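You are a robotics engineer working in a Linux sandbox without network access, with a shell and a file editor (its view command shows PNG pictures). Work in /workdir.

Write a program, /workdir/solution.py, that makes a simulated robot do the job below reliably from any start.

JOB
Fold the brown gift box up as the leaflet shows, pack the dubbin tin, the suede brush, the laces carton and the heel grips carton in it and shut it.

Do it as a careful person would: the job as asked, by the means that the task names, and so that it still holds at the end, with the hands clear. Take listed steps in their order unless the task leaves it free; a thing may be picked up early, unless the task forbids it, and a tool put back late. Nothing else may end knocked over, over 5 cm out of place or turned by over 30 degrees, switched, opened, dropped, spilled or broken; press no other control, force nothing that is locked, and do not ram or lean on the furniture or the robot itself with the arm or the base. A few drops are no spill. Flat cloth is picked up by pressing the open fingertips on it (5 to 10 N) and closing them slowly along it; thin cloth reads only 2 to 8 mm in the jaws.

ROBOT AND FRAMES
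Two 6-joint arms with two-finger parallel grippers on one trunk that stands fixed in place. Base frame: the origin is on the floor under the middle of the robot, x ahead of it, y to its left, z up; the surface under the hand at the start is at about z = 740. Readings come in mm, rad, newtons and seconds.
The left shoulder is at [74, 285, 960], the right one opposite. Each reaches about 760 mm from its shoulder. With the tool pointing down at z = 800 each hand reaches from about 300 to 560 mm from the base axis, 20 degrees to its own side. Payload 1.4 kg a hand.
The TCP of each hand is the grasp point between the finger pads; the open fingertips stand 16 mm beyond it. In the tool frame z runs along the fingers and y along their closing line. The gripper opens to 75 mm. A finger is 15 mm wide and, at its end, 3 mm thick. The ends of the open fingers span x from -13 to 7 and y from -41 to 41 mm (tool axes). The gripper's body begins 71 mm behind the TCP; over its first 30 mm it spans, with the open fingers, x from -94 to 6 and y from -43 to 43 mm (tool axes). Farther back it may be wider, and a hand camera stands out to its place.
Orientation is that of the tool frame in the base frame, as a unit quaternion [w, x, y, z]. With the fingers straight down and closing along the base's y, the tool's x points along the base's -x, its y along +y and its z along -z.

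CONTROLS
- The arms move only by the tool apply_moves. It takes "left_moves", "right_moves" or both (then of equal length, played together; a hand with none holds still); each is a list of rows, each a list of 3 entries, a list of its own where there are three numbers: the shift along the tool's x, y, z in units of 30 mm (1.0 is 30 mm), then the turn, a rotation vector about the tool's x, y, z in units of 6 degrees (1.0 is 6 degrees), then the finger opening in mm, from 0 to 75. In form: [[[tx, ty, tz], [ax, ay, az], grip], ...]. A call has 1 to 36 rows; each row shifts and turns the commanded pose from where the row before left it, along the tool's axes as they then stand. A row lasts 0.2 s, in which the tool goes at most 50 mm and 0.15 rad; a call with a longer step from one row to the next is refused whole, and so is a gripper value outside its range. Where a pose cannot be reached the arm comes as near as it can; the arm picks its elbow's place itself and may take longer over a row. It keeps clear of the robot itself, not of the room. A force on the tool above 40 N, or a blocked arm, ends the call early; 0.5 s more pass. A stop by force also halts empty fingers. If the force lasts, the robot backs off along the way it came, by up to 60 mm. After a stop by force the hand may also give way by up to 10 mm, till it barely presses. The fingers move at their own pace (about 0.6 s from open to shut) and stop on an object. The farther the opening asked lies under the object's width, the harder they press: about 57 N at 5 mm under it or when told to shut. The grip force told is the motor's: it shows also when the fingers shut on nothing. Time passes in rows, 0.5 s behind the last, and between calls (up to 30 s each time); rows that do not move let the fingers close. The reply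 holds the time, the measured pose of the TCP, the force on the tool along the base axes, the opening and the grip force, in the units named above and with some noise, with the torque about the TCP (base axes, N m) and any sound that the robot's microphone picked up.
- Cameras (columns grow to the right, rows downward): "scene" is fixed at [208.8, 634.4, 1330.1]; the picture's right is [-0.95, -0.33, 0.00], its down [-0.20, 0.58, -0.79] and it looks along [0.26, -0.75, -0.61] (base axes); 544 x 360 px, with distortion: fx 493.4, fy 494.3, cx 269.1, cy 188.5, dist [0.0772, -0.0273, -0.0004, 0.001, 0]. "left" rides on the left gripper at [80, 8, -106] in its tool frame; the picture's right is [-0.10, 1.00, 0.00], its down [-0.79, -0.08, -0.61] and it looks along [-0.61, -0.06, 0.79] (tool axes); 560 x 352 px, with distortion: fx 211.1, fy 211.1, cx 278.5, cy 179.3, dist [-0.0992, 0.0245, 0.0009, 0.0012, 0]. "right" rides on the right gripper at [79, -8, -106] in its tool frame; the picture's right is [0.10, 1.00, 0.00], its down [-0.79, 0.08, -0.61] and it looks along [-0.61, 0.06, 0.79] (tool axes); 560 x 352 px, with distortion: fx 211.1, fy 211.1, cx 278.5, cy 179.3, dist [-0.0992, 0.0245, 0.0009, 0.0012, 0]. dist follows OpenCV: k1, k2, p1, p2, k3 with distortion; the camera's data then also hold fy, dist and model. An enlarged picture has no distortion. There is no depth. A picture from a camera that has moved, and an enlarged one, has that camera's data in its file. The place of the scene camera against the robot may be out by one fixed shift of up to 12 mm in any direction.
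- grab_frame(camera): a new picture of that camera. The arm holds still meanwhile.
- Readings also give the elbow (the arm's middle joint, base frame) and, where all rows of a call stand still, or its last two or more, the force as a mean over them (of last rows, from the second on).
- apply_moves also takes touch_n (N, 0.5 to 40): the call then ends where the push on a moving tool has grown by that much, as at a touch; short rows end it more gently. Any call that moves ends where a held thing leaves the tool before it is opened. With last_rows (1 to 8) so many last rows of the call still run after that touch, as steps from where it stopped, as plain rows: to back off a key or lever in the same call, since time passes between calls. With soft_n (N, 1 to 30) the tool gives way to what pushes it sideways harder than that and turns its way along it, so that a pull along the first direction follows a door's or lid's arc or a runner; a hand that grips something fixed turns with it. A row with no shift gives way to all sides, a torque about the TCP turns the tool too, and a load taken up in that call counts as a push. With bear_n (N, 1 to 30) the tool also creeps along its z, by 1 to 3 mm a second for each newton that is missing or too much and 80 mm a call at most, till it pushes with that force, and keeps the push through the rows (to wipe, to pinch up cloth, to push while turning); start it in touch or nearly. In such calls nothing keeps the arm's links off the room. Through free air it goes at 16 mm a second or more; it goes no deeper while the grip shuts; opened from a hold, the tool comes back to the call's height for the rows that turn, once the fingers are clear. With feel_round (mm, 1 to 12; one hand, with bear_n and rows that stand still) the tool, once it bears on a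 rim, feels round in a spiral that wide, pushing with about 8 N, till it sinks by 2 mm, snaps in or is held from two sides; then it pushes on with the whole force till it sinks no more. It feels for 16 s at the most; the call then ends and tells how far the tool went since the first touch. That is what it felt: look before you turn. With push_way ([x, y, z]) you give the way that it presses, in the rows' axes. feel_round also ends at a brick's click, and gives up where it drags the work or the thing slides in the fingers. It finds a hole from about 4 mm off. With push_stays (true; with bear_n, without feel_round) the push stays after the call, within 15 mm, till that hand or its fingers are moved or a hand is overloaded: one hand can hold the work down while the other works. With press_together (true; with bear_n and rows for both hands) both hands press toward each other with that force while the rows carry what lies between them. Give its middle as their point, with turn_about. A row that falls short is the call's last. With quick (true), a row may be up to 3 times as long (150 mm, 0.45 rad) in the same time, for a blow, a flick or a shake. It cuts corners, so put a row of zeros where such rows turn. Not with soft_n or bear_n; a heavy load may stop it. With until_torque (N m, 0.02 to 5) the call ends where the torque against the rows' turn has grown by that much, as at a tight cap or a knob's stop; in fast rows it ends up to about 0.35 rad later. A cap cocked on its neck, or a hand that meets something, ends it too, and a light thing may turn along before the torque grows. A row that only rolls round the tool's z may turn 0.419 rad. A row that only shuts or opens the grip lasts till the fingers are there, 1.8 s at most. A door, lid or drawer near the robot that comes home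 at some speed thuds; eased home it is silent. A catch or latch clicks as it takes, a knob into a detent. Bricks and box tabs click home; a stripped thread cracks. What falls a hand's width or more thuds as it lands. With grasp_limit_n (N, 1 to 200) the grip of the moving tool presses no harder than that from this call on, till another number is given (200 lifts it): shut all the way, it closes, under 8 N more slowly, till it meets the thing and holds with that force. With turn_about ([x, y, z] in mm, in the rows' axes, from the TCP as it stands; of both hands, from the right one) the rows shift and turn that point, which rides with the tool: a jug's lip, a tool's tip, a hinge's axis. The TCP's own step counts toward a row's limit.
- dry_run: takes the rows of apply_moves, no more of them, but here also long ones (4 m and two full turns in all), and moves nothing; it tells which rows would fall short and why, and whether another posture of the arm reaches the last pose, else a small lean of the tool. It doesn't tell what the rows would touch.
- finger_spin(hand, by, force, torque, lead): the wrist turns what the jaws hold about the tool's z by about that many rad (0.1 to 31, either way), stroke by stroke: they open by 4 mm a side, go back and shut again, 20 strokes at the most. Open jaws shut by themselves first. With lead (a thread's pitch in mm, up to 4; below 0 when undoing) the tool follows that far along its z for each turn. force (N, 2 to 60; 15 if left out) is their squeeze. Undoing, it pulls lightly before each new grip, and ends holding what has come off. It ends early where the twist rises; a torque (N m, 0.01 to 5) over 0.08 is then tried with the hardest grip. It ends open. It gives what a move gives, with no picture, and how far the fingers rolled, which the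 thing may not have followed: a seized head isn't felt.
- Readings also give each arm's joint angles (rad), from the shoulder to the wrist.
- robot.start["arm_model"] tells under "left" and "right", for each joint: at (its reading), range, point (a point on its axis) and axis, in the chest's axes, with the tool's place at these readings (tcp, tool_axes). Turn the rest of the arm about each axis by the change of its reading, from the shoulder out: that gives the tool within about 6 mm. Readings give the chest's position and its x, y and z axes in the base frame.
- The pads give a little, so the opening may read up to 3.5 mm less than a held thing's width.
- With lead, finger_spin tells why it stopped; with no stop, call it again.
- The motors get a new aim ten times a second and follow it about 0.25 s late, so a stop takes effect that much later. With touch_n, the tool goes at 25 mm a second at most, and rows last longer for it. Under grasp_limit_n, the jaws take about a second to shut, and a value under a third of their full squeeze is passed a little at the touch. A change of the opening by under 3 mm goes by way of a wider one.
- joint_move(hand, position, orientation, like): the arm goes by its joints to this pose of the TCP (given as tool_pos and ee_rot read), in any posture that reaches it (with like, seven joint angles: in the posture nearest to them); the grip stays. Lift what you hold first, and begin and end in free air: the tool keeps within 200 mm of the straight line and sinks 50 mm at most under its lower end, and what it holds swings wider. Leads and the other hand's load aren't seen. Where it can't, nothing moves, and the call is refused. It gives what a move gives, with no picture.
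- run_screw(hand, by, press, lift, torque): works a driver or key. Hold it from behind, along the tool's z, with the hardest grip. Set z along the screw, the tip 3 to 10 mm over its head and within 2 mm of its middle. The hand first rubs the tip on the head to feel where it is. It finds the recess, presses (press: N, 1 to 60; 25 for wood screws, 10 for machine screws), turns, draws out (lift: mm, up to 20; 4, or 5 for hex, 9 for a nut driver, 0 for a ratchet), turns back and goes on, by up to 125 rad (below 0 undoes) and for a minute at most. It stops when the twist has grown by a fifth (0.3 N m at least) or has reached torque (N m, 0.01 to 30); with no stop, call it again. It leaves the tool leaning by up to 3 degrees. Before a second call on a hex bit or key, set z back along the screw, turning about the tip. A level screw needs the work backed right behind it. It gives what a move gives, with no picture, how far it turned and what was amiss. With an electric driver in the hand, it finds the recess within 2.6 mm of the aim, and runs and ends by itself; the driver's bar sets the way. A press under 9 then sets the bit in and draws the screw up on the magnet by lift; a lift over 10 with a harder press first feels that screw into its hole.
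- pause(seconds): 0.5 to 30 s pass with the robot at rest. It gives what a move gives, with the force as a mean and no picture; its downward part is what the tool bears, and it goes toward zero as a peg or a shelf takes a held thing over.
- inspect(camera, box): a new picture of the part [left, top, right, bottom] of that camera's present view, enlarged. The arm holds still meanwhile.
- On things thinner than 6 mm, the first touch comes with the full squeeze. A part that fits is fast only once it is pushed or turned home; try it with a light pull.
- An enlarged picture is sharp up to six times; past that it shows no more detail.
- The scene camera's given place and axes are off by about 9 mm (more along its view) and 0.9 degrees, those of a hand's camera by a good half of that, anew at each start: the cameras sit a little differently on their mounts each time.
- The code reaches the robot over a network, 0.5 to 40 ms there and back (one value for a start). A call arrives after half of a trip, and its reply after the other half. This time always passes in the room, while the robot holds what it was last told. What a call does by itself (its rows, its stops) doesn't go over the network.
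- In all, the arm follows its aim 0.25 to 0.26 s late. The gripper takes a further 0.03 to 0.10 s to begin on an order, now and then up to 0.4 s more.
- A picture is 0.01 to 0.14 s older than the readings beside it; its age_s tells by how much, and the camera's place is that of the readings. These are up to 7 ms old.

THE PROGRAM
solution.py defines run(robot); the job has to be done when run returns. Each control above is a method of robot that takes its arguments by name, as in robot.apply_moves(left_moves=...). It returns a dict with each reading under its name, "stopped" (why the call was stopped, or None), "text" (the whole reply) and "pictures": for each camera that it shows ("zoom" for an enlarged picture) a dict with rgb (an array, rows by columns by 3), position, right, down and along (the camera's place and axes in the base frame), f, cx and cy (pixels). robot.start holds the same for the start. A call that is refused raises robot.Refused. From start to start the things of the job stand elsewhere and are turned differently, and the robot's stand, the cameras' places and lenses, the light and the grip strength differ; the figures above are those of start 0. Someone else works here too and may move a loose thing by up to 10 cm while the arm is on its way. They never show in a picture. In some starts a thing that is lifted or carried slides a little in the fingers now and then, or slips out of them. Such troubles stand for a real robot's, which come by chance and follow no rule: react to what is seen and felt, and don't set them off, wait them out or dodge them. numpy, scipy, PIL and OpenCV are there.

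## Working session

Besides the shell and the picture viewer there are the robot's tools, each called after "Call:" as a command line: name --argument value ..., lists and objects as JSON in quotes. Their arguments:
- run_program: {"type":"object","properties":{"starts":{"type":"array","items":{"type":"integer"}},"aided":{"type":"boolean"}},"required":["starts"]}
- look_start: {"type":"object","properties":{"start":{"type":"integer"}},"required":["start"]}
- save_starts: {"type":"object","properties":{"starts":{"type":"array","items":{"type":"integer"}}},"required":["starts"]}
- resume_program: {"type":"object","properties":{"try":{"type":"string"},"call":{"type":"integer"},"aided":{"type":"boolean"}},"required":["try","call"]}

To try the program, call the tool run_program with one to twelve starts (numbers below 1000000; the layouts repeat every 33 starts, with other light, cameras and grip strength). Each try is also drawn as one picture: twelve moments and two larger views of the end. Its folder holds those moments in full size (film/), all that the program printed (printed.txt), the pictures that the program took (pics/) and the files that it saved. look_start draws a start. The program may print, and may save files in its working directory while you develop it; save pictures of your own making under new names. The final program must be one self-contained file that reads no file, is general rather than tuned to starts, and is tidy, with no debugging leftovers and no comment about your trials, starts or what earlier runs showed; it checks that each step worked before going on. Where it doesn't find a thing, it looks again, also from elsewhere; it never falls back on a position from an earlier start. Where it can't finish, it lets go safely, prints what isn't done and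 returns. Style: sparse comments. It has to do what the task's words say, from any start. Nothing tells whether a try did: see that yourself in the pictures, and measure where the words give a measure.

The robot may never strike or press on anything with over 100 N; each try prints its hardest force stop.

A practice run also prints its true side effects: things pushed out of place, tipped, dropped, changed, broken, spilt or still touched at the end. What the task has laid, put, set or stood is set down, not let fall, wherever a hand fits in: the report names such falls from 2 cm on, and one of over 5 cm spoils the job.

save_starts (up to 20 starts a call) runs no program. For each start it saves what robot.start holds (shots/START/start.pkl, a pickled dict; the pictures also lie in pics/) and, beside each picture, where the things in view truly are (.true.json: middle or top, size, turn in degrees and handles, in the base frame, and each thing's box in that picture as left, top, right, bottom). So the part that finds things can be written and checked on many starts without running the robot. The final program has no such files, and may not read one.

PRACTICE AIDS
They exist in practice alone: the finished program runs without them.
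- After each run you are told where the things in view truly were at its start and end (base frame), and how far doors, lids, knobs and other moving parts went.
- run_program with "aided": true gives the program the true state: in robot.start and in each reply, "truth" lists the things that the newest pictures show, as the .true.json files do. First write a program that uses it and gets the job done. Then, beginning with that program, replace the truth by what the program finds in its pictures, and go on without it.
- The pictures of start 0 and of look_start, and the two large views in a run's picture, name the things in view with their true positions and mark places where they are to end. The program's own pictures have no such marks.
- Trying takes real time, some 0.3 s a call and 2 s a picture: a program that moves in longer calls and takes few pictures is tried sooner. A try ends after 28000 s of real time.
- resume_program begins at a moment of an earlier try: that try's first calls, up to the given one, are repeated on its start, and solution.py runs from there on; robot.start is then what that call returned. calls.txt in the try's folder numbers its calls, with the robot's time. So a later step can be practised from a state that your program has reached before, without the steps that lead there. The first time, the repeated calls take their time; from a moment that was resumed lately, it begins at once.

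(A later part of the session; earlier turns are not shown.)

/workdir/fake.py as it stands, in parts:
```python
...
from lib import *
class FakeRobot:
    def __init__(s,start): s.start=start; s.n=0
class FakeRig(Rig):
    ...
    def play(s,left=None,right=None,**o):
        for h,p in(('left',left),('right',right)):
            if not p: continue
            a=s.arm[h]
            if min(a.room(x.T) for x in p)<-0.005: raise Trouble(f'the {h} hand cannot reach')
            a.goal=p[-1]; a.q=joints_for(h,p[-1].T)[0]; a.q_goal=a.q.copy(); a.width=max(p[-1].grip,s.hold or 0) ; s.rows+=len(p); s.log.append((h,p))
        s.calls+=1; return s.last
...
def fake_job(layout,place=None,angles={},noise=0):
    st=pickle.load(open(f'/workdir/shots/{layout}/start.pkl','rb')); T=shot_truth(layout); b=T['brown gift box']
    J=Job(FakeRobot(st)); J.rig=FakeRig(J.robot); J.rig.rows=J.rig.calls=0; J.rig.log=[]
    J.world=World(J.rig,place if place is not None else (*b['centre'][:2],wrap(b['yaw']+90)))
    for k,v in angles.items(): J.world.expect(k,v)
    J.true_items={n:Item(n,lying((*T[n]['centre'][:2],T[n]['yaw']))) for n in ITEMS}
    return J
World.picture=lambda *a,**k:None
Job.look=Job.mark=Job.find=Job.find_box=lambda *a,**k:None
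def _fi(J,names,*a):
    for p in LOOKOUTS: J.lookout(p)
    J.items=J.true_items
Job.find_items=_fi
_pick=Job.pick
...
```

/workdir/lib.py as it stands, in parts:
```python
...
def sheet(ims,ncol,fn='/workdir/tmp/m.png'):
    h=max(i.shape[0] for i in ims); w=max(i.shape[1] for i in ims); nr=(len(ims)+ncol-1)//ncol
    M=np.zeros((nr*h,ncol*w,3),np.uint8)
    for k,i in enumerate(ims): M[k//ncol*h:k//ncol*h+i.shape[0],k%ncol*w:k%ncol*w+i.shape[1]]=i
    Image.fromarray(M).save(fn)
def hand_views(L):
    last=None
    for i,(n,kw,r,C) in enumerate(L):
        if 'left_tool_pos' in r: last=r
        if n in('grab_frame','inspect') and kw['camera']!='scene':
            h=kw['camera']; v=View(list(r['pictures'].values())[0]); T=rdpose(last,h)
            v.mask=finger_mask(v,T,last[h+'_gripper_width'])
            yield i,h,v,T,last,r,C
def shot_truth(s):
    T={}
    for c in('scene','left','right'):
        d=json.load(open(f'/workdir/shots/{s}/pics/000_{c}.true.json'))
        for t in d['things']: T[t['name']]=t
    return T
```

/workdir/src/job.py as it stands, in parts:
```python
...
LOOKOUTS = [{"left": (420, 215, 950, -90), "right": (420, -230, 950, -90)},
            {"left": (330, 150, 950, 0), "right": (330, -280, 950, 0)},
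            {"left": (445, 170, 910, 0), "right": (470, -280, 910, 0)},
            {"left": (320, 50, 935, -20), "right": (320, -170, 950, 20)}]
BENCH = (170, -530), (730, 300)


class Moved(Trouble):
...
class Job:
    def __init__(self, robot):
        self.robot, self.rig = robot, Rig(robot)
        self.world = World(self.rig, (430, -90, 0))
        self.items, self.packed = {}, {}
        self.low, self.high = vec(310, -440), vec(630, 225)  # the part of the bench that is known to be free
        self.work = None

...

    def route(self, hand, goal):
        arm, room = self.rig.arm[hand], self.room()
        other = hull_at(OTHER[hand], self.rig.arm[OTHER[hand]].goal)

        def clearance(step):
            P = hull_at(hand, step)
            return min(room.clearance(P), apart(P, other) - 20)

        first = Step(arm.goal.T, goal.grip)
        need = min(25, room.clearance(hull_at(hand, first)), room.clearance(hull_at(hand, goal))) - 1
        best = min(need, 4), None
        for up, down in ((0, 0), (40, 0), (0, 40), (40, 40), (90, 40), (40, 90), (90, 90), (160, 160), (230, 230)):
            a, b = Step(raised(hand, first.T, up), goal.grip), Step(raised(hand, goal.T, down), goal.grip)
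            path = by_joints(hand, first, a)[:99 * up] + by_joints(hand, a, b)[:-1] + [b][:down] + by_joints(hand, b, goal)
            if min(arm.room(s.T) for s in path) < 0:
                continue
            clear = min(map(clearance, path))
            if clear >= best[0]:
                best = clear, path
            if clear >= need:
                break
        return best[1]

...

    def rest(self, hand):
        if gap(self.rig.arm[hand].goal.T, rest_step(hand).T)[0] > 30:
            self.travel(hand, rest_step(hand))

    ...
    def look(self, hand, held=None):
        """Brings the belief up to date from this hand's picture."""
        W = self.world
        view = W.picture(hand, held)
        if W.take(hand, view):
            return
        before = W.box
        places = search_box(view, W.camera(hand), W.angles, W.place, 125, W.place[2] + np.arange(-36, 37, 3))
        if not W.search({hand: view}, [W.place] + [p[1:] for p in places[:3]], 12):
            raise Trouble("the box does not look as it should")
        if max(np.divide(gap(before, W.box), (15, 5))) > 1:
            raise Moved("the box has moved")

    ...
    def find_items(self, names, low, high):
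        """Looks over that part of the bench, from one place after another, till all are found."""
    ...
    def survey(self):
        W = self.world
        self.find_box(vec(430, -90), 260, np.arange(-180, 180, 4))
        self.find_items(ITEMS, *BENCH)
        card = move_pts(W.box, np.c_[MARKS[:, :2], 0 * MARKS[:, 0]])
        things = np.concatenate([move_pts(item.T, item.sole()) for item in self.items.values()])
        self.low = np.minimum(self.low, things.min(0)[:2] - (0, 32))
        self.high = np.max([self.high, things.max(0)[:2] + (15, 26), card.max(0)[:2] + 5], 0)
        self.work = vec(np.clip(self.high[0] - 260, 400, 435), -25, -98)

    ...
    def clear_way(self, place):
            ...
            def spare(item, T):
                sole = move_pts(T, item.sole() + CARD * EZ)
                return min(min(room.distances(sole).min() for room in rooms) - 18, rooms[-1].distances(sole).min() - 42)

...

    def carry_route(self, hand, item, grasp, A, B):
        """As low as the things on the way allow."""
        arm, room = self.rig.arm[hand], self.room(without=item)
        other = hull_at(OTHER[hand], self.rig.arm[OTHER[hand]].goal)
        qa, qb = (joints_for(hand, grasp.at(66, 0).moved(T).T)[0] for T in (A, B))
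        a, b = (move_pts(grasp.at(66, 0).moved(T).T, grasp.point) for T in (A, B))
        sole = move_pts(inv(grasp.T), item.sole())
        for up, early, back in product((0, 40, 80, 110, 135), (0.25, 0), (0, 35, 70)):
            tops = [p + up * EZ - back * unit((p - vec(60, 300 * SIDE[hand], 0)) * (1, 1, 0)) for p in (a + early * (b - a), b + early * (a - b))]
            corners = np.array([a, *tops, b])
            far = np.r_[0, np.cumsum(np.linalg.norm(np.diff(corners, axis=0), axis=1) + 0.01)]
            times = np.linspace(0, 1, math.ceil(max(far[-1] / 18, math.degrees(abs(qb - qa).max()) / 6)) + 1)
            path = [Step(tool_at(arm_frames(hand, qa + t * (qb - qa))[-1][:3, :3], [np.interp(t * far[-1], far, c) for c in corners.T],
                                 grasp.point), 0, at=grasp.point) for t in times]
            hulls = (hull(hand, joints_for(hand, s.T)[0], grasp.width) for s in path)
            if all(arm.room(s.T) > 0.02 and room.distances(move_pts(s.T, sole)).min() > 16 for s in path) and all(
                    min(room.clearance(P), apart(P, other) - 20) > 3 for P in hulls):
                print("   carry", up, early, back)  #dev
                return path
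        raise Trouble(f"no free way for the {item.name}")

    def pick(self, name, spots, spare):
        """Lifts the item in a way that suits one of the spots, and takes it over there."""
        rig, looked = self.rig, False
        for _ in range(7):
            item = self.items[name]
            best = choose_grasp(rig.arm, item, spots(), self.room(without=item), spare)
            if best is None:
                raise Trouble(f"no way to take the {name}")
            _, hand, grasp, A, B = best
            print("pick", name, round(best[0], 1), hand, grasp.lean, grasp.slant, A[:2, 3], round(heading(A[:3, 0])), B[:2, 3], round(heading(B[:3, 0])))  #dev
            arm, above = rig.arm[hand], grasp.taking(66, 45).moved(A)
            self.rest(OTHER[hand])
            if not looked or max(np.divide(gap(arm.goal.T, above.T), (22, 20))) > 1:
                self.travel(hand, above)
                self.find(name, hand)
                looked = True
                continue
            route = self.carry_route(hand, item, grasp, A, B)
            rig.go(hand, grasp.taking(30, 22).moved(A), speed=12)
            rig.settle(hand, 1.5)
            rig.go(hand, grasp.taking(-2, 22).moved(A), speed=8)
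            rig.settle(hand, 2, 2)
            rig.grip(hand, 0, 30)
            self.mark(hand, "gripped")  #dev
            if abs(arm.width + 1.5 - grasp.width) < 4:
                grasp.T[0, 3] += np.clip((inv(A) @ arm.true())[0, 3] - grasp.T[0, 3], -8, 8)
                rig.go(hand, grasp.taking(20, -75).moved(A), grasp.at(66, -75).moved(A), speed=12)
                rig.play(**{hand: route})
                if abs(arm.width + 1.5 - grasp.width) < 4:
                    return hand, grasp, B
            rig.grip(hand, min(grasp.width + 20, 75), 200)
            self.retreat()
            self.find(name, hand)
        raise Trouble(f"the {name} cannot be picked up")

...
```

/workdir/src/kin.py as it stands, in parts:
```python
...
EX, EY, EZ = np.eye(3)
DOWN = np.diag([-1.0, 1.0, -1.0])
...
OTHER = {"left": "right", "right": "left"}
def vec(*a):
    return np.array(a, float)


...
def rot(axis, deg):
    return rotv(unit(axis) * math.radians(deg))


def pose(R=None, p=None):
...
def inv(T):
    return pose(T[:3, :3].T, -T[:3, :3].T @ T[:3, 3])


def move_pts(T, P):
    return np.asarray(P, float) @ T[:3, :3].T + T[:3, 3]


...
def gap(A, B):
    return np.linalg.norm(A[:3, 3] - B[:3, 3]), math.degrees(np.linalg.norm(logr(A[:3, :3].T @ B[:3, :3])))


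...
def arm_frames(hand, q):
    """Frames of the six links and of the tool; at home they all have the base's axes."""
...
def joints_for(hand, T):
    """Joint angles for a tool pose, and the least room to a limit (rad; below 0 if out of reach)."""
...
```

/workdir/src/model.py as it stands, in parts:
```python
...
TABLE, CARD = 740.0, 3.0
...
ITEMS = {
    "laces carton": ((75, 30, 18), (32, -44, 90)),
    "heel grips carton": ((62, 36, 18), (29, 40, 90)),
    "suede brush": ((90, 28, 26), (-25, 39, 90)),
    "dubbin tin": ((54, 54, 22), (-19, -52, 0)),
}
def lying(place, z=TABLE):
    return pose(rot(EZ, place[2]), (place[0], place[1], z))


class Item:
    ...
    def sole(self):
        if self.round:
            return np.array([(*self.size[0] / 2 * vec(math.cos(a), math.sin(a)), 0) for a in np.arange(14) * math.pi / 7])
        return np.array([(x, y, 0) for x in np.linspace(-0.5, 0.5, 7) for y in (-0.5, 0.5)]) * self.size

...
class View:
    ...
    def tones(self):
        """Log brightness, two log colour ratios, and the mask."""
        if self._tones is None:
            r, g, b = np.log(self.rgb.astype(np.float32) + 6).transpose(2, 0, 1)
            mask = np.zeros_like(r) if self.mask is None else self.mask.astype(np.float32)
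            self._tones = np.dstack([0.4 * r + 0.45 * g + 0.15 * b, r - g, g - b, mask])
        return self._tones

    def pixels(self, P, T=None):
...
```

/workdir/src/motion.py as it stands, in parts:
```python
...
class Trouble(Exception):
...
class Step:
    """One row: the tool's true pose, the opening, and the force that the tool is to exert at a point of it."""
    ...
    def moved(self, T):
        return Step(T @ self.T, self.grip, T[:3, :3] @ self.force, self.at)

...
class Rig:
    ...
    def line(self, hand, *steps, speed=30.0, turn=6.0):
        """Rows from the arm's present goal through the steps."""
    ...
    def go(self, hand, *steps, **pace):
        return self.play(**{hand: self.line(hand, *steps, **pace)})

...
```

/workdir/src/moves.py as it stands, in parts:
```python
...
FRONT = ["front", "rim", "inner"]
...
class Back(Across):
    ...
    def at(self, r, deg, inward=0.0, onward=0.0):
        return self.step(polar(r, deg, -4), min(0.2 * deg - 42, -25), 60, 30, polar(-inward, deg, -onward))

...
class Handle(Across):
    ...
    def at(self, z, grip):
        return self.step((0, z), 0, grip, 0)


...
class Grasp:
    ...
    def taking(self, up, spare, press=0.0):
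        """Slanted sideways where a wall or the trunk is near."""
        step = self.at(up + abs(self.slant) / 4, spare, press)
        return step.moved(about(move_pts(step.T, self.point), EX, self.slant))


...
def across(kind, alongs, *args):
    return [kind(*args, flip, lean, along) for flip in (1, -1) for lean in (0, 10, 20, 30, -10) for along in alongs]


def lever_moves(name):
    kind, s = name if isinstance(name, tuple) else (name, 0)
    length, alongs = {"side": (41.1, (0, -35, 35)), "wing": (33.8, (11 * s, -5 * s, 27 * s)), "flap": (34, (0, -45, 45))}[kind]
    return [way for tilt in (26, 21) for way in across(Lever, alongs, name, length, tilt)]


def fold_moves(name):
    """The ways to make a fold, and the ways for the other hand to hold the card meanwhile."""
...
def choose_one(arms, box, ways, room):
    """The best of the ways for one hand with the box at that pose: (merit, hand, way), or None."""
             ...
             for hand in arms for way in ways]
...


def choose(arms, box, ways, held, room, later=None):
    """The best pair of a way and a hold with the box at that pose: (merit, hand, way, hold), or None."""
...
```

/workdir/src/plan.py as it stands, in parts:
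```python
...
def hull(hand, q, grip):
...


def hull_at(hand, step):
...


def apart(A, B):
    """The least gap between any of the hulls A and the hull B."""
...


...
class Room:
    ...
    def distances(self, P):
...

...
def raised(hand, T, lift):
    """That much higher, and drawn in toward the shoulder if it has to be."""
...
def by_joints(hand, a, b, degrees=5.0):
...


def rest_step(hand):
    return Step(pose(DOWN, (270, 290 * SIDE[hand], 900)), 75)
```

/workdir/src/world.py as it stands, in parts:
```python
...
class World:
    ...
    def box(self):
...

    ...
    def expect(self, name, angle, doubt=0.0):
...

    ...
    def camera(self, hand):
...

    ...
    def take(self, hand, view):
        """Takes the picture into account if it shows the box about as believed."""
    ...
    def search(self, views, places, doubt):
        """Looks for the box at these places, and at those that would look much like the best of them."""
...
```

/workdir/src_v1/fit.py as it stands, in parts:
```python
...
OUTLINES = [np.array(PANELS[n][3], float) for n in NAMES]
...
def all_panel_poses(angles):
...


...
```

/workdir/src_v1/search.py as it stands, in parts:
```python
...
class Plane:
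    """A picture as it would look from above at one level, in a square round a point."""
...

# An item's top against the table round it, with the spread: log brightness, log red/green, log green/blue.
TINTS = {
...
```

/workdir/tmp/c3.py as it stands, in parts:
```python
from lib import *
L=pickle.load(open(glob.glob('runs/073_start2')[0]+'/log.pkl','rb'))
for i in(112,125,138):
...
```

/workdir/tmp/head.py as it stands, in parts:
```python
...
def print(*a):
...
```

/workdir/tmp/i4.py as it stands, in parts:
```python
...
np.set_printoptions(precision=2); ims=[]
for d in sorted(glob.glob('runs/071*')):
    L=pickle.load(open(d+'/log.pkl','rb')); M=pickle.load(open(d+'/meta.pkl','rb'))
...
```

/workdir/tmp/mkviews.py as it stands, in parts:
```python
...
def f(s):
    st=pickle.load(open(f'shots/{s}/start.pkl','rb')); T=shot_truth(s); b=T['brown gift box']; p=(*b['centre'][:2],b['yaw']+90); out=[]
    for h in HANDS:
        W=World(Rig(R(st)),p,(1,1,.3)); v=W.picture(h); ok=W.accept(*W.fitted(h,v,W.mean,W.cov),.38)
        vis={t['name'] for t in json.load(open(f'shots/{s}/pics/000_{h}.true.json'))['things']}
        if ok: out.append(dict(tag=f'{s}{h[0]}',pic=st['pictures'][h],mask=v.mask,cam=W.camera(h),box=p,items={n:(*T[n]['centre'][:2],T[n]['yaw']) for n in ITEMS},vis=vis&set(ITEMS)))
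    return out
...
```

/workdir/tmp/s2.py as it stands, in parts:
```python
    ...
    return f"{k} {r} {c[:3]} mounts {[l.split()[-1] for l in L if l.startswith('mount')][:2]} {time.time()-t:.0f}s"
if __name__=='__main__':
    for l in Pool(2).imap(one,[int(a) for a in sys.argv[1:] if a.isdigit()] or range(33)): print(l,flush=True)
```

```bash
cd /workdir && time ./py tmp/f1.py | cut -c1-170
```

```text
0 heel grips carton: no free way for the heel grips carton t=6 sides ['10.0', '10.0'] picks 2 shifts 1 work [400. -25. -98.] bounds [ 179.2 -440. ] [649.6 225. ]
1 shift: no way to take the dubbin tin t=1 sides ['10.0', '10.0'] picks 0 shifts 0 work [434.2 -25.  -98. ] bounds [ 310.  -475.8] [694.2 225. ]
2 shift: no way to take the dubbin tin t=1 sides ['4.0', '4.1'] picks 0 shifts 0 work [435. -25. -98.] bounds [ 310.  -453.5] [703.3 258.8]
3 shift: no way to take the dubbin tin t=1 sides ['10.0', '10.0'] picks 0 shifts 0 work [435. -25. -98.] bounds [ 310.  -520.9] [719.6 225. ]
4 shift: no free way for the left hand t=3 sides ['9.0', '10.0'] picks 3 shifts 1 work [400. -25. -98.] bounds [ 241.4 -440. ] [644.8 282.8]
5 shut: no way to reach the lid t=9 sides ['10.0', '10.0'] picks 8 shifts 1 work [400. -25. -98.] bounds [ 181. -440.] [630. 225.]
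6 suede brush: no free way for the suede brush t=10 sides ['10.0', '10.0'] picks 5 shifts 2 work [435. -25. -98.] bounds [ 310. -440.] [703.1 300.7]
7 heel grips carton: no free way for the right hand t=7 sides ['10.0', '10.0'] picks 3 shifts 1 work [400. -25. -98.] bounds [ 310. -440.] [659.7 225. ]
8 heel grips carton: no free way for the right hand t=6 sides ['1.9', '8.0'] picks 3 shifts 1 work [435. -25. -98.] bounds [ 310.  -441.1] [772.3 317. ]
9 shut: no way to reach the lid t=7 sides ['8.3', '9.3'] picks 7 shifts 1 work [435. -25. -98.] bounds [ 310. -440.] [735.8 287.1]
10 shift: no free way for the left hand t=2 sides ['5.9', '9.3'] picks 2 shifts 1 work [435. -25. -98.] bounds [ 310. -483.] [735.4 285.8]
11 laces carton: no free way for the laces carton t=6 sides ['10.0', '10.0'] picks 2 shifts 2 work [424.4 -25.  -98. ] bounds [ 310. -440.] [684.4 286. ]
12 heel grips carton: no free way for the right hand t=9 sides ['10.0', '10.0'] picks 4 shifts 2 work [424.1 -25.  -98. ] bounds [ 310. -440.] [684.1 327.7]
13 shift: no free way for the left hand t=5 sides ['10.0', '10.0'] picks 2 shifts 1 work [400. -25. -98.] bounds [ 184.9 -440. ] [633.5 312.9]
14 shut: no way to reach the lid t=9 sides ['9.3', '-0.2'] picks 8 shifts 1 work [400. -25. -98.] bounds [ 245.1 -440. ] [645. 257.]
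15 shut: no way to reach the lid t=10 sides ['9.3', '9.3'] picks 7 shifts 1 work [432.4 -25.  -98. ] bounds [ 270. -440.] [692.4 318.1]
16 shut: no way to reach the lid t=9 sides ['10.0', '10.0'] picks 8 shifts 1 work [400. -25. -98.] bounds [ 302. -440.] [631.8 254.6]
17 heel grips carton: no free way for the heel grips carton t=10 sides ['10.0', '10.0'] picks 3 shifts 2 work [415.4 -25.  -98. ] bounds [ 266.6 -462. ] [675.4 288.4]
18 shift: no way to take the dubbin tin t=2 sides ['8.3', '9.3'] picks 1 shifts 0 work [422.7 -25.  -98. ] bounds [ 304.1 -440. ] [682.7 228.5]
19 side: no way to reach the ('side', -1) t=0 sides ['9.3'] picks 0 shifts 0 work [411.9 -25.  -98. ] bounds [ 310.  -493.3] [671.9 225. ]
20 shift: no free way for the left hand t=2 sides ['8.3', '10.0'] picks 2 shifts 1 work [416.8 -25.  -98. ] bounds [ 282.7 -456.8] [676.8 230.7]
21 shift: no free way for the heel grips carton t=1 sides ['9.0', '9.0'] picks 0 shifts 0 work [435. -25. -98.] bounds [ 291.2 -440. ] [729.5 225. ]
22 shift: no free way for the left hand t=1 sides ['8.3', '10.0'] picks 1 shifts 1 work [435. -25. -98.] bounds [ 272.6 -440. ] [698.3 307. ]
23 heel grips carton: no free way for the heel grips carton t=8 sides ['8.3', '10.0'] picks 3 shifts 1 work [429.8 -25.  -98. ] bounds [ 310. -440.] [689.8 298.1]
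24 shift: no way to take the suede brush t=1 sides ['10.0', '10.0'] picks 0 shifts 0 work [435. -25. -98.] bounds [ 310.  -488.6] [716. 225.]
25 shut: no way to reach the lid t=7 sides ['7.3', '7.3'] picks 6 shifts 1 work [412.5 -25.  -98. ] bounds [ 302. -440.] [672.5 319. ]
26 dubbin tin: no way to take the dubbin tin t=7 sides ['10.0', '10.0'] picks 4 shifts 1 work [400. -25. -98.] bounds [ 169.4 -489.4] [630.  227.3]
27 heel grips carton: no free way for the right hand t=8 sides ['9.3', '10.0'] picks 5 shifts 2 work [435. -25. -98.] bounds [ 288. -440.] [728.1 248.1]
28 shift: no free way for the left hand t=3 sides ['10.0', '10.0'] picks 3 shifts 1 work [400. -25. -98.] bounds [ 233.1 -440. ] [630. 285.]
29 shift: no way to take the dubbin tin t=2 sides ['10.0', '9.3'] picks 2 shifts 0 work [435. -25. -98.] bounds [ 310. -440.] [743.6 256.9]
30 shut: no way to reach the lid t=10 sides ['3.0', '10.0'] picks 6 shifts 1 work [400. -25. -98.] bounds [ 297.8 -440. ] [657.7 311. ]
31 shift: no way to take the dubbin tin t=2 sides ['5.8', '10.0'] picks 1 shifts 0 work [435. -25. -98.] bounds [ 286.6 -546.5] [698.1 225. ]
32 shift: no way to take the dubbin tin t=1 sides ['10.0', '10.0'] picks 0 shifts 0 work [435. -25. -98.] bounds [ 298.9 -504.1] [731.2 225. ]
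real	1m26.156s
user	2m42.639s
sys	0m0.165s
```

```bash
cd /workdir && cat > tmp/plot.py <<'E'
from fake import *
def top(J,title='',ghost=True,sc=0.36):
    im=np.full((int(700*sc),int(1000*sc),3),255,np.uint8)
    def P(p): return np.c_[(420-np.asarray(p)[:,1])*sc,(800-np.asarray(p)[:,0])*sc].round().astype(np.int32)
    def card(box,ang,col):
        for T,o in zip(box@all_panel_poses(ang),OUTLINES): cv2.polylines(im,[P(move_pts(T,np.c_[o,0*o[:,0]]))],True,col,1)
    (x0,y0),(x1,y1)=J.low,J.high
    cv2.polylines(im,[P([(x0,y0),(x0,y1),(x1,y1),(x1,y0)])],True,(180,180,180),1)
    card(J.world.box,J.world.angles,(150,90,20))
    if ghost and J.work is not None: card(lying(J.work),{('side',1):86,('side',-1):86},(120,200,255))
    for n,i in J.items.items():
        cv2.fillConvexPoly(im,cv2.convexHull(P(move_pts(i.T,i.sole()))),{'l':(200,0,120),'h':(0,150,80),'s':(200,160,60),'d':(90,40,40)}[n[0]])
    cv2.putText(im,title,(3,12),0,0.45,(0,0,0),1)
    return im
if __name__=='__main__':
    ims=[]
    for s in [int(a) for a in sys.argv[1:]]:
        J=fake_job(s)
        import io,contextlib
        J.survey(); ims.append(top(J,str(s)))
    sheet(ims,4)
E
./py tmp/plot.py 1 2 3 18 24 29 31 32 26 19 21 0
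```

```text
(no output)
```

View /workdir/tmp/m.png

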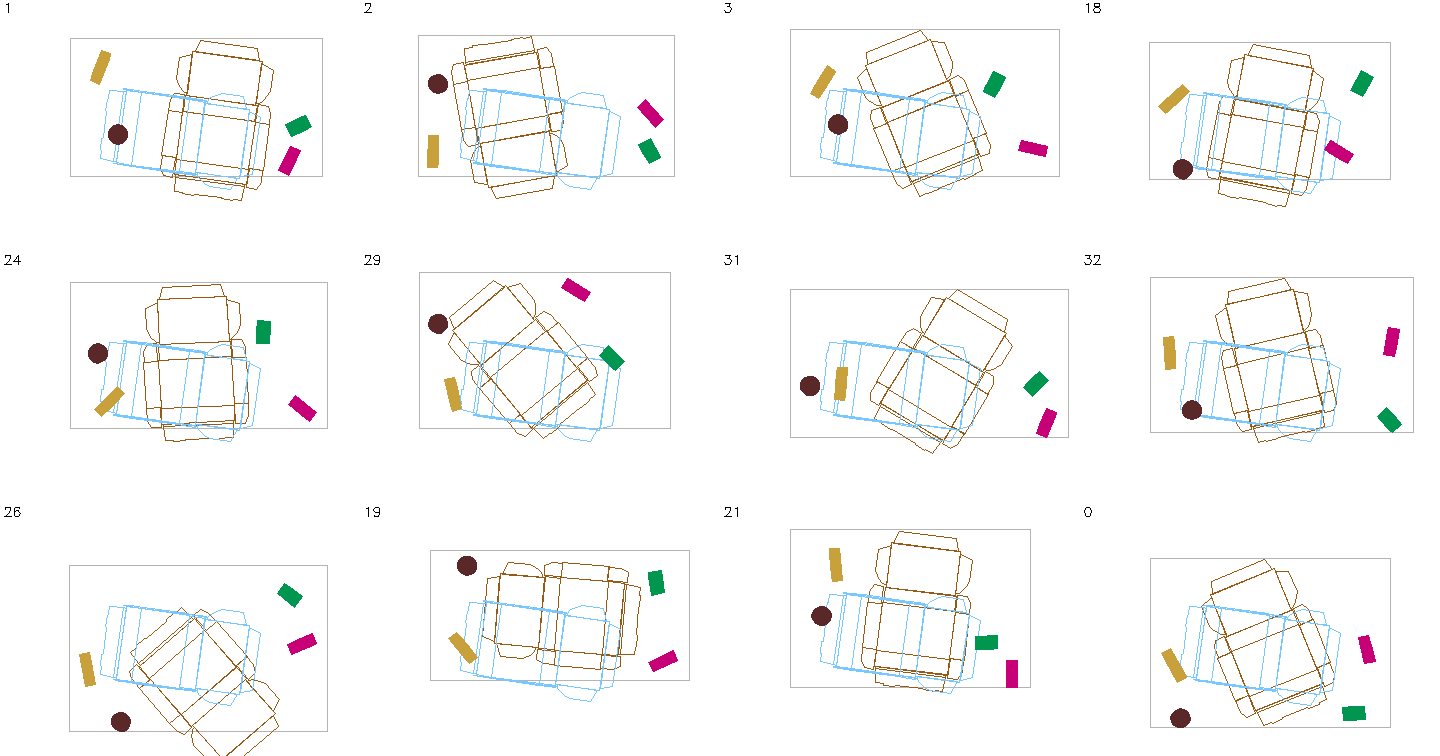

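```bash
cd /workdir && cat > tmp/map2.py <<'E'
from fake import *
from multiprocessing import Pool
def merits(place):
    J=fake_job(0,place); J.low,J.high=vec(310,-440),vec(690,225); W=J.world; arms=J.rig.arm; out={}
    def m(b): return -9 if b is None else b[0]
    for s in(1,-1): W.expect(('side',s),84)
    for n in(('front ear',1),('front ear',-1),('back ear',-1),('back ear',1)):
        out[n[0][0]+'e'+'LR'[n[1]<0]]=m(choose(arms,W.box,*fold_moves(n),J.room())); W.expect(n,80)
    out['pry']=m(choose_one(arms,W.box,across(Pry,(0,-18,18)),J.room()))
    out['front']=m(choose(arms,W.box,*fold_moves('front'),J.room()))
    for n in FRONT: W.expect(n,90)
    for n,a in((('wing',1),88),(('wing',-1),88),('flap',54)):
        out[n if n=='flap' else 'w'+'LR'[n[1]<0]]=m(choose_one(arms,W.box,lever_moves(n),J.room())); W.expect(n,a)
    out['back']=m(choose(arms,W.box,*fold_moves('back'),J.room(),J.room(folds={'back':92,'lid':14})))
    room=J.room(folds={'back':90,'lid':90,'flap':90})
    for hand,kind in(('right',Shut),('left',Tuck)): out[kind.__name__]=m(choose_one({hand:arms[hand]},W.box,across(kind,(0,)),room))
    return place,out
if __name__=='__main__':
    ps=list(product(*eval(sys.argv[1])))
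    for i,(p,o) in enumerate(Pool(2).imap(merits,ps)):
        if i==0: print(' '*18,*[f'{k:>5}' for k in o])
        print(f'{str(p):18}',*[f'{v:5.1f}' for v in o.values()],flush=True)
E
time ./py tmp/map2.py "(390,410,435),(-100,-75,-50,-25,0,25),(-98,-85)"
```

```text
                     feL   feR   beR   beL   pry front    wL    wR  flap  back  Shut  Tuck
(390, -100, -98)     4.0   9.0   9.0  10.0   9.6   7.3   8.3   8.2  10.0  -9.0  -9.0  10.0
(390, -100, -85)     4.5   8.2  10.0  10.0  10.0   8.9   2.0   9.9  10.0  -9.0  -9.0  10.0
(390, -75, -98)      4.0   9.0   9.0  10.0   8.6   7.3   8.9   7.9  10.0  -9.0  -9.0  10.0
(390, -75, -85)      5.5   8.2  10.0  10.0   9.6   7.3   2.2   9.9  10.0  -9.0  -9.0  10.0
(390, -50, -98)      7.6   9.0   9.0  10.0   9.0   7.3   8.9   9.1  10.0  -9.0  -9.0  10.0
(390, -50, -85)     10.0   8.2   9.0  10.0   8.0   7.3   2.9   9.9  10.0  -9.0  -9.0  10.0
(390, -25, -98)      8.5   9.0   8.2  10.0   9.0   7.3   8.9   9.9  10.0  -1.8  -9.0  10.0
(390, -25, -85)     10.0   8.2   9.0  10.0   9.0   7.3   3.5   9.9  10.0   4.1  -9.0  10.0
(390, 0, -98)       10.0   9.0   8.2  10.0  10.0   7.3   8.9   9.9  10.0   6.3   6.6  10.0
(390, 0, -85)       10.0   8.6   9.0  10.0   9.4   7.3   3.8   9.9  10.0   6.3  10.0  10.0
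(390, 25, -98)      10.0   9.0   8.2  10.0  10.0   7.3   8.9   9.9  10.0   6.3  10.0  10.0
(390, 25, -85)      10.0   9.0   9.0   8.5  10.0   7.3   4.0   9.9  10.0   6.3  10.0  10.0
(410, -100, -98)     3.0   9.0   9.0  10.0   8.0   7.0   6.6   9.9  10.0  -9.0  -9.0  10.0
(410, -100, -85)     0.9   8.2  10.0  10.0   9.6   7.7   0.3   9.9  10.0  -9.0  -9.0  10.0
(410, -75, -98)      3.0   9.0   9.0  10.0   8.0   7.3   7.5   9.9  10.0  -9.0  -9.0  10.0
(410, -75, -85)      5.5   8.2  10.0  10.0   8.0   7.3   0.4   9.9  10.0  -9.0  -9.0  10.0
(410, -50, -98)      4.0   9.0   9.0  10.0   9.0   7.3   8.2   9.9  10.0  -9.0  -9.0  10.0
(410, -50, -85)      5.5   8.2   9.3  10.0   8.0   7.3   1.1   9.9  10.0  -9.0  -9.0  10.0
(410, -25, -98)      7.0   9.0   9.0  10.0   9.0   7.3   8.7   9.9  10.0   2.6  -9.0  10.0
(410, -25, -85)      8.5   8.2   9.0  10.0   9.0   7.3   1.6   9.9  10.0   3.8  -9.0  10.0
(410, 0, -98)        8.5   9.0   8.2  10.0   9.6   7.3   8.9   9.9  10.0   6.3   7.1  10.0
(410, 0, -85)       10.0   9.0   9.0   8.5   9.0   7.3   1.5   9.9  10.0   6.3  10.0  10.0
(410, 25, -98)       8.5  10.0   8.2   9.9  10.0   7.3   8.9   9.9  10.0   6.3  10.0  10.0
(410, 25, -85)      10.0   9.0   9.0   8.5   9.6   7.3  -1.2   9.9  10.0   6.3  10.0  10.0
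(435, -100, -98)    -9.0   9.0   9.0  10.0   7.6   6.3   4.5   9.9  10.0  -9.0  -9.0  10.0
(435, -100, -85)    -9.0   8.2  10.0  10.0   7.2   7.0  -2.5   9.9  10.0  -9.0  -9.0  10.0
(435, -75, -98)      3.0   9.0   9.0  10.0   8.0   7.0   5.3   9.9  10.0  -9.0  -9.0  10.0
(435, -75, -85)      3.4   8.2  10.0   8.5   7.0   7.3  -2.6   9.9  10.0  -9.0  -9.0  10.0
(435, -50, -98)      3.0   9.0   9.0  10.0   8.6   7.3   6.0   9.9  10.0  -9.0  -9.0  10.0
(435, -50, -85)      4.0   8.2  10.0   8.5   8.0   7.3  -3.5   9.9  10.0  -9.0  -9.0  10.0
(435, -25, -98)      3.0   9.0   9.0  10.0   9.0   7.3   6.5   9.9  10.0   4.0  -9.0  10.0
(435, -25, -85)      5.5   9.0   9.0   7.5   8.0   7.3  -9.0   9.9  10.0   3.8  -9.0  10.0
(435, 0, -98)        6.0   9.0   8.3   8.5   9.0   7.3   6.7   9.9  10.0   6.3   7.5  10.0
(435, 0, -85)        8.5   9.0   9.0   7.0   9.0   7.3  -9.0   9.9  10.0   6.3  10.0  10.0
(435, 25, -98)       7.5  10.0   8.2   5.5   9.6   7.3   6.7   9.9  10.0   6.3  10.0  10.0
(435, 25, -85)       8.5   9.0   9.0   4.0   9.0   7.3  -9.0   9.9  10.0   6.3  10.0  10.0
real	1m9.930s
user	2m16.926s
sys	0m0.153s
```

```bash
cd /workdir && cat > tmp/w1.py <<'E'
from lib import *
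ims=[]
for s in [int(a) for a in sys.argv[1:]]:
    st=pickle.load(open(f'shots/{s}/start.pkl','rb')); v=View(st['pictures']['scene'])
    X,Y=np.meshgrid(np.arange(800,100,-2.5),np.arange(480,-680,-2.5),indexing='ij')
    px=v.pixels(np.dstack([X,Y,0*X+740])).astype(np.float32)
    im=cv2.remap(v.rgb,px,None,cv2.INTER_LINEAR)
    for y in(-448,-498,-548,228,278,328): c=int((480-y)/2.5); cv2.line(im,(c,0),(c,10),(255,0,0),1)
    cv2.putText(im,str(s),(3,22),0,0.5,(255,0,0),1); ims.append(im)
sheet(ims,3)
E
./py tmp/w1.py 0 1 2 3 6 8 12 19 26 29 31 13
```

```text
(no output)
```

View /workdir/tmp/m.png

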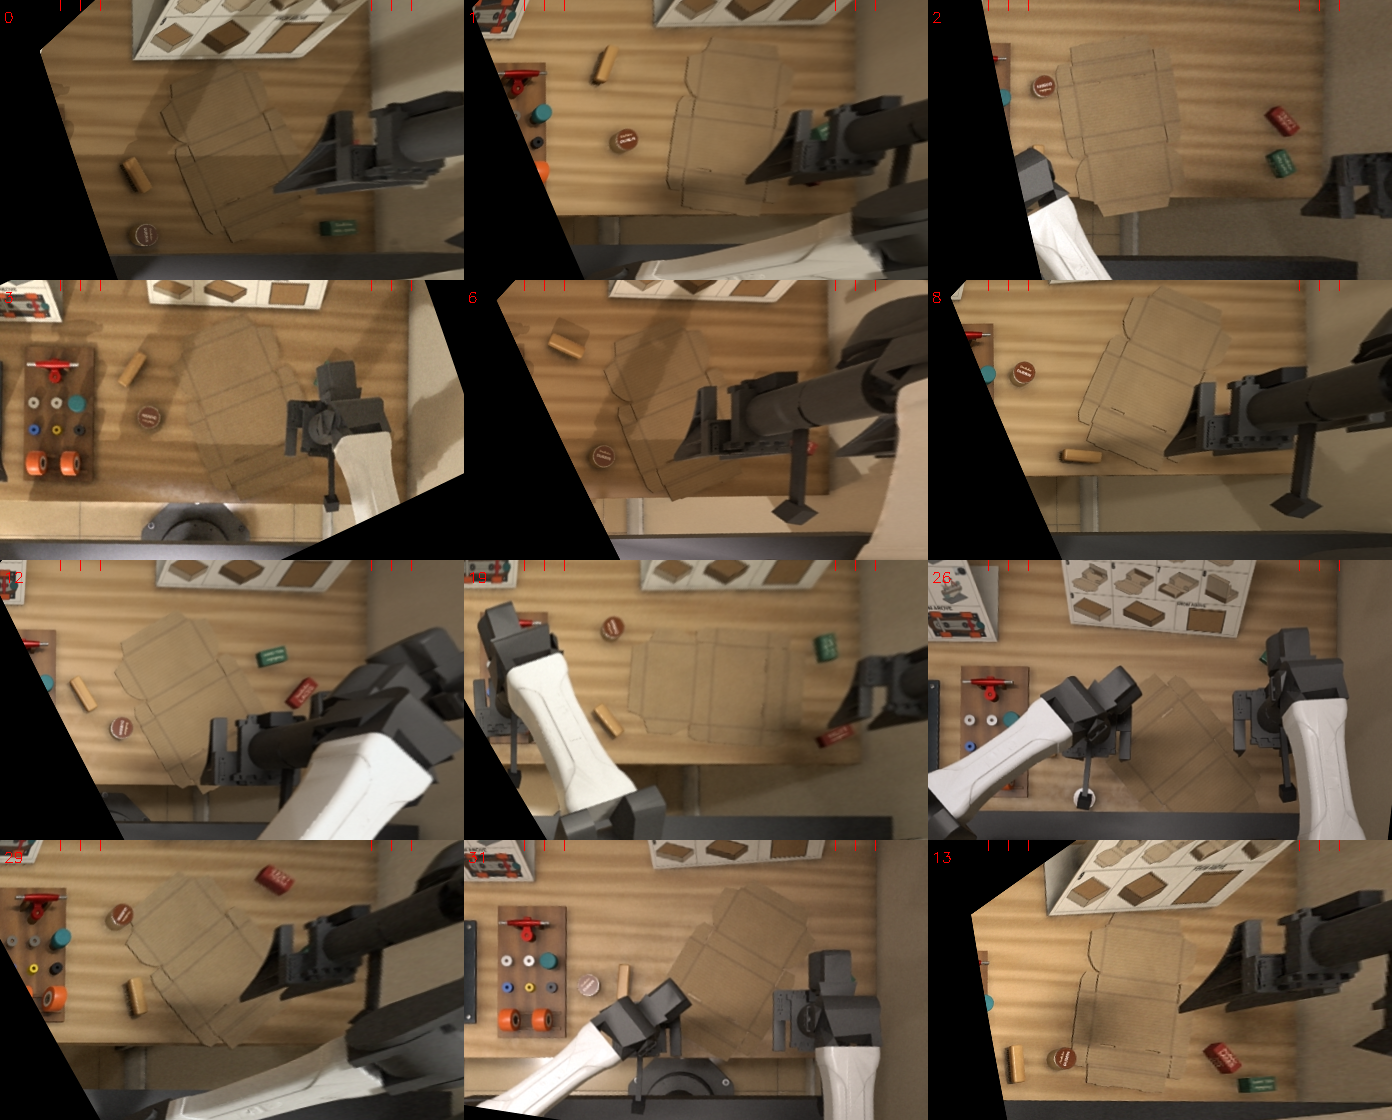

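```bash
cd /workdir && ls -d runs/07* && cat > tmp/w2.py <<'E'
from lib import *
def lookouts(d):
    L=pickle.load(open(d+'/log.pkl','rb'))
    for i,h,v,T,last,r,C in hand_views(L):
        for k,P in enumerate(LOOKOUTS):
            x,y,z,t=P[h]
            if max(np.divide(gap(T,pose(rot(EZ,t)@DOWN,(x,y,z))),(45,12)))<1: yield k,h,v
if __name__=='__main__':
  ims=[]
  for d in sorted(glob.glob('runs/071*'))+['runs/073_start0','runs/073_start2']:
    im=np.zeros((230,440,3),np.uint8); n=0
    X,Y=np.meshgrid(np.arange(700,125,-2.5),np.arange(440,-660,-2.5),indexing='ij')
    for k,h,v in lookouts(d):
        if k: continue
        px=v.pixels(np.dstack([X,Y,0*X+740])).astype(np.float32)
        a=cv2.remap(v.rgb,px,None,cv2.INTER_LINEAR); sel=Y>-100 if h=='left' else Y<=-100
        im[sel]=a[sel]; n+=1
    for y in(-448,-498,-548,228,278,328): c=int((440-y)/2.5); cv2.line(im,(c,0),(c,10),(255,0,0),1)
    cv2.putText(im,d[5:],(3,22),0,0.5,(255,0,0),1)
    if n: ims.append(im)
  sheet(ims,3)
E
./py tmp/w2.py
```

```text
runs/070_start4
runs/071_start0
runs/071_start16
runs/071_start3
runs/071_start9
runs/072_start0
runs/072_start19
runs/072_start2
runs/072_start26
runs/072_start3
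runs/072_start8
runs/073_start0
runs/073_start2
runs/073_start3
runs/073_start8
```

View /workdir/tmp/m.png

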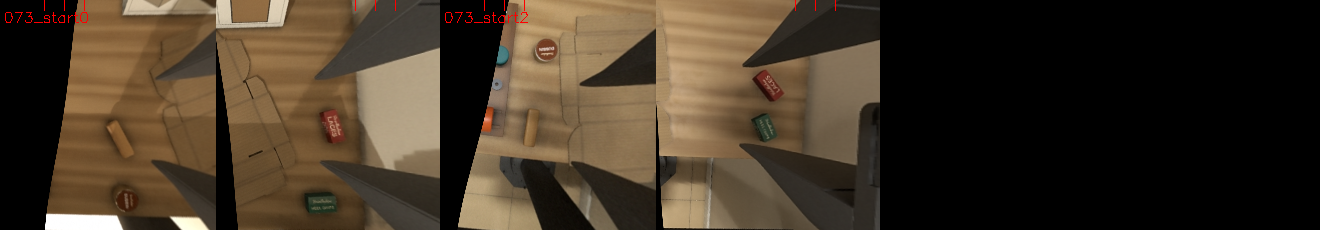

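```bash
cd /workdir && python3 - <<'E'
p='src/job.py'; s=open(p).read()
a=s.index("    def route(self, hand, goal):"); b=s.index("    def rest(self, hand):")
s=s[:a]+'''    def route(self, hand, goal, first=None, item=None, grasp=None):
        """A free way to the goal, as low as may be if an item is carried; None if there is none."""
        arm, room, first = self.rig.arm[hand], self.room(without=item), first or Step(self.rig.arm[hand].goal.T, goal.grip)
        other = hull_at(OTHER[hand], self.rig.arm[OTHER[hand]].goal)

        def clearance(step):
            P = hull(hand, joints_for(hand, step.T)[0], grasp.width if item else step.grip)
            below = room.distances(move_pts(step.T @ inv(grasp.T), item.sole())).min() - 4 if item else 99
            return min(room.clearance(P), apart(P, other) - 20, below, 400 * (arm.room(step.T) + 0.005) * (arm.room(step.T) < 0) or 99)

        need = min(14 if item else 25, clearance(first), clearance(goal)) - 1
        best = min(need, 4), None
        for vias in detours(hand, first, goal):
            corners = [first, *vias, goal]
            path = [s for a, b in zip(corners, corners[1:]) for s in by_joints(hand, a, b, 3 if item else 5)]
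            clear = 99
            for step in path[::3] + path:
                clear = min(clear, clearance(step))
                if clear <= best[0] - 0.01:
                    break
            else:
                best = clear, path
            if best[1] and best[0] >= need:
                break
        return best[1]

    def travel(self, hand, goal):
        path = self.route(hand, goal)
        if path is None:
            aside = self.route(OTHER[hand], rest_step(OTHER[hand]))
            if aside:
                self.rig.play(**{OTHER[hand]: aside})
                path = self.route(hand, goal)
        if path is None:
            raise Trouble(f"no free way for the {hand} hand")
        self.rig.play(**{hand: path})

'''+s[b:]
a=s.index("    def carry_route("); b=s.index("    def pick(")
s=s[:a]+s[b:]
s=s.replace('''            route = self.carry_route(hand, item, grasp, A, B)
''','''            lifted = grasp.taking(66, -75).moved(A)
            route = self.route(hand, grasp.at(66, -75).moved(B), lifted, item, grasp)
            if route is None:
                raise Trouble(f"no free way for the {name}")
            print("   carry", len(route), round(max(s.T[2, 3] for s in route) - TABLE))  #dev
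''').replace('''                rig.go(hand, grasp.taking(20, -75).moved(A), grasp.at(66, -75).moved(A), speed=12)
''','''                rig.go(hand, lifted, speed=12)
''')
s=s.replace('''        self.find_items(ITEMS, *BENCH)
''','''        self.find_items(ITEMS, *BENCH)
        if self.walls:
            self.low[1], self.high[1] = max(self.walls) + 10, min(self.walls) + BENCH_WIDTH
''').replace('''        self.work = vec(np.clip(self.high[0] - 260, 400, 435), -25, -98)''','''        self.work = vec(np.clip(self.high[0] - 260, 400, 435), np.clip(self.low[1] + 440, -60, 5), -98)''')
s=s.replace('''                W.take(hand, view)
                for name in seen:''','''                W.take(hand, view)
                if hand == "right" and places is LOOKOUTS[0]:
                    self.walls += search_wall(view, W.camera(hand))
                    print("   wall", self.walls)  #dev
                for name in seen:''')
s=s.replace("self.items, self.packed = {}, {}","self.items, self.packed, self.walls = {}, {}, []")
s=s.replace("BENCH = (170, -530), (730, 300)\n","BENCH = (170, -530), (730, 300)\nBENCH_WIDTH = 766  # from the wall to the board with the skateboard parts\n")
s=s.replace("rooms[-1].distances(sole).min() - 42)","rooms[-1].distances(sole).min() - 36)")
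open(p,'w').write(s)
p='src/plan.py'; s=open(p).read()
s=s.replace('''def rest_step(''','''def detours(hand, a, b):
    """Steps to pass on the way from a to b: the plainest first, then ever wilder ones."""
    def lifted(step, up):
        return [Step(raised(hand, step.T, up), b.grip)] if up else []

    for up, down in ((0, 0), (40, 0), (0, 40), (40, 40), (80, 40), (40, 80), (80, 80), (120, 120), (160, 160)):
        yield lifted(a, up) + lifted(b, down)
    rng = np.random.default_rng(0)
    qa, qb = joints_for(hand, a.T)[0], joints_for(hand, b.T)[0]
    for k in range(500):
        wild = min(0.3 + k / 200, 1)
        vias = [pose(p=wild * rng.uniform((-110, -110, 0), (110, 110, 220))) @ arm_frames(hand, qa + t * (qb - qa))[-1]
                for t in np.sort(np.clip(rng.uniform(-0.4, 1.4, 2), 0, 1))]
        yield lifted(a, rng.choice((0, 25, 60))) + [Step(raised(hand, T, 0), b.grip) for T in vias] + lifted(b, rng.choice((0, 25, 60)))


def rest_step(''')
open(p,'w').write(s)
p='src/search.py'; s=open(p).read()
s=s.replace('''# An item's top against''','''def search_wall(view, camera):
    """The y at which the wood of the bench ends on the right, in a list if it is plain to see."""
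    plane = Plane(view, camera, TABLE, (430, -490), 130, 2.5)
    warm = np.ma.median(np.ma.array(plane.tones[..., 1] + plane.tones[..., 2], mask=~plane.seen), 0).filled(np.nan)
    steps = np.nan_to_num(np.convolve(warm, [1] * 6 + [0] + [-1] * 6, "same") / 6)[12:-12]
    y = plane.origin[1] + plane.cell * (12 + steps.argmax())
    print("   wall step", round(y), round(float(steps.max()), 2))  #dev
    return [y] if steps.max() > 0.08 else []


# An item's top against''')
open(p,'w').write(s)
p='fake.py'; s=open(p).read()
s=s.replace("    J.items=J.true_items\n","    J.items=J.true_items; J.walls=[J.true_wall]\n")
s=s.replace("    return J\n","""    J.true_wall=WALLS[layout]
    return J
""",1)
s=s.replace("class FakeRobot:","WALLS=json.load(open('/workdir/tmp/walls.json'))\nclass FakeRobot:")
open(p,'w').write(s)
E
cat > tmp/w3.py <<'E'
from lib import *
from w2 import lookouts
ref={}; out=[]
for s in range(33):
    st=pickle.load(open(f'shots/{s}/start.pkl','rb')); v=View(st['pictures']['scene']); T=shot_truth(s)
    y=search_wall(v,v.T); k={n:t['centre'][:2] for n,t in T.items() if n in('thumb nut','toe stop')}
    print(s,y,k); out.append(k['thumb nut'][1]-810 if 'thumb nut' in k else k['toe stop'][1]-810 if k else -448 if not y else min((-448,-498,-548),key=lambda w:abs(w-y[0])))
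json.dump(out,open('tmp/walls.json','w'))
for d in ['runs/073_start0','runs/073_start2']:
    for k,h,v in lookouts(d):
        if h=='right': print(d,k,search_wall(v,v.T))
E
./py tmp/w3.py | paste - - | cut -c1-150; cat py
```

```text
   wall step -446 0.27	0 [np.float64(-446.25)] {}
   wall step -441 0.17	1 [np.float64(-441.25)] {}
   wall step -506 0.19	2 [np.float64(-506.25)] {'thumb nut': [473.0, 312.0]}
   wall step -536 0.25	3 [np.float64(-536.25)] {'thumb nut': [423.0, 262.0]}
   wall step -514 0.07	4 [] {}
   wall step -406 0.28	5 [np.float64(-406.25)] {}
   wall step -429 0.31	6 [np.float64(-428.75)] {}
   wall step -394 0.04	7 [] {'thumb nut': [373.0, 312.0]}
   wall step -454 0.05	8 [] {}
   wall step -416 0.21	9 [np.float64(-416.25)] {}
   wall step -459 0.32	10 [np.float64(-458.75)] {}
   wall step -456 0.12	11 [np.float64(-456.25)] {}
   wall step -414 0.06	12 [] {}
   wall step -421 0.2	13 [np.float64(-421.25)] {}
   wall step -404 0.17	14 [np.float64(-403.75)] {}
   wall step -444 0.16	15 [np.float64(-443.75)] {}
   wall step -534 0.16	16 [np.float64(-533.75)] {}
   wall step -451 0.21	17 [np.float64(-451.25)] {}
   wall step -484 0.13	18 [np.float64(-483.75)] {}
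   wall step -511 0.28	19 [np.float64(-511.25)] {}
   wall step -479 0.26	20 [np.float64(-478.75)] {}
   wall step -419 0.29	21 [np.float64(-418.75)] {}
   wall step -439 0.08	22 [] {}
   wall step -439 0.17	23 [np.float64(-438.75)] {}
   wall step -516 0.19	24 [np.float64(-516.25)] {'thumb nut': [423.0, 312.0], 'toe stop': [485.0, 312.0]}
   wall step -519 0.03	25 [] {}
   wall step -401 0.07	26 [] {}
   wall step -476 0.07	27 [] {}
   wall step -451 0.16	28 [np.float64(-451.25)] {}
   wall step -444 0.17	29 [np.float64(-443.75)] {}
   wall step -391 0.26	30 [np.float64(-391.25)] {}
   wall step -391 0.15	31 [np.float64(-391.25)] {}
   wall step -546 0.3	32 [np.float64(-546.25)] {'thumb nut': [423.0, 262.0]}
   wall step -454 0.39	runs/073_start0 0 [np.float64(-453.75)]
   wall step -461 0.37	runs/073_start0 1 [np.float64(-461.25)]
   wall step -461 0.38	runs/073_start0 2 [np.float64(-461.25)]
   wall step -461 0.4	runs/073_start0 3 [np.float64(-461.25)]
   wall step -471 0.21	runs/073_start2 0 [np.float64(-471.25)]
#!/bin/sh
cd /workdir; PYTHONPATH=$PYTHONPATH:/workdir exec python3 "$@"
```

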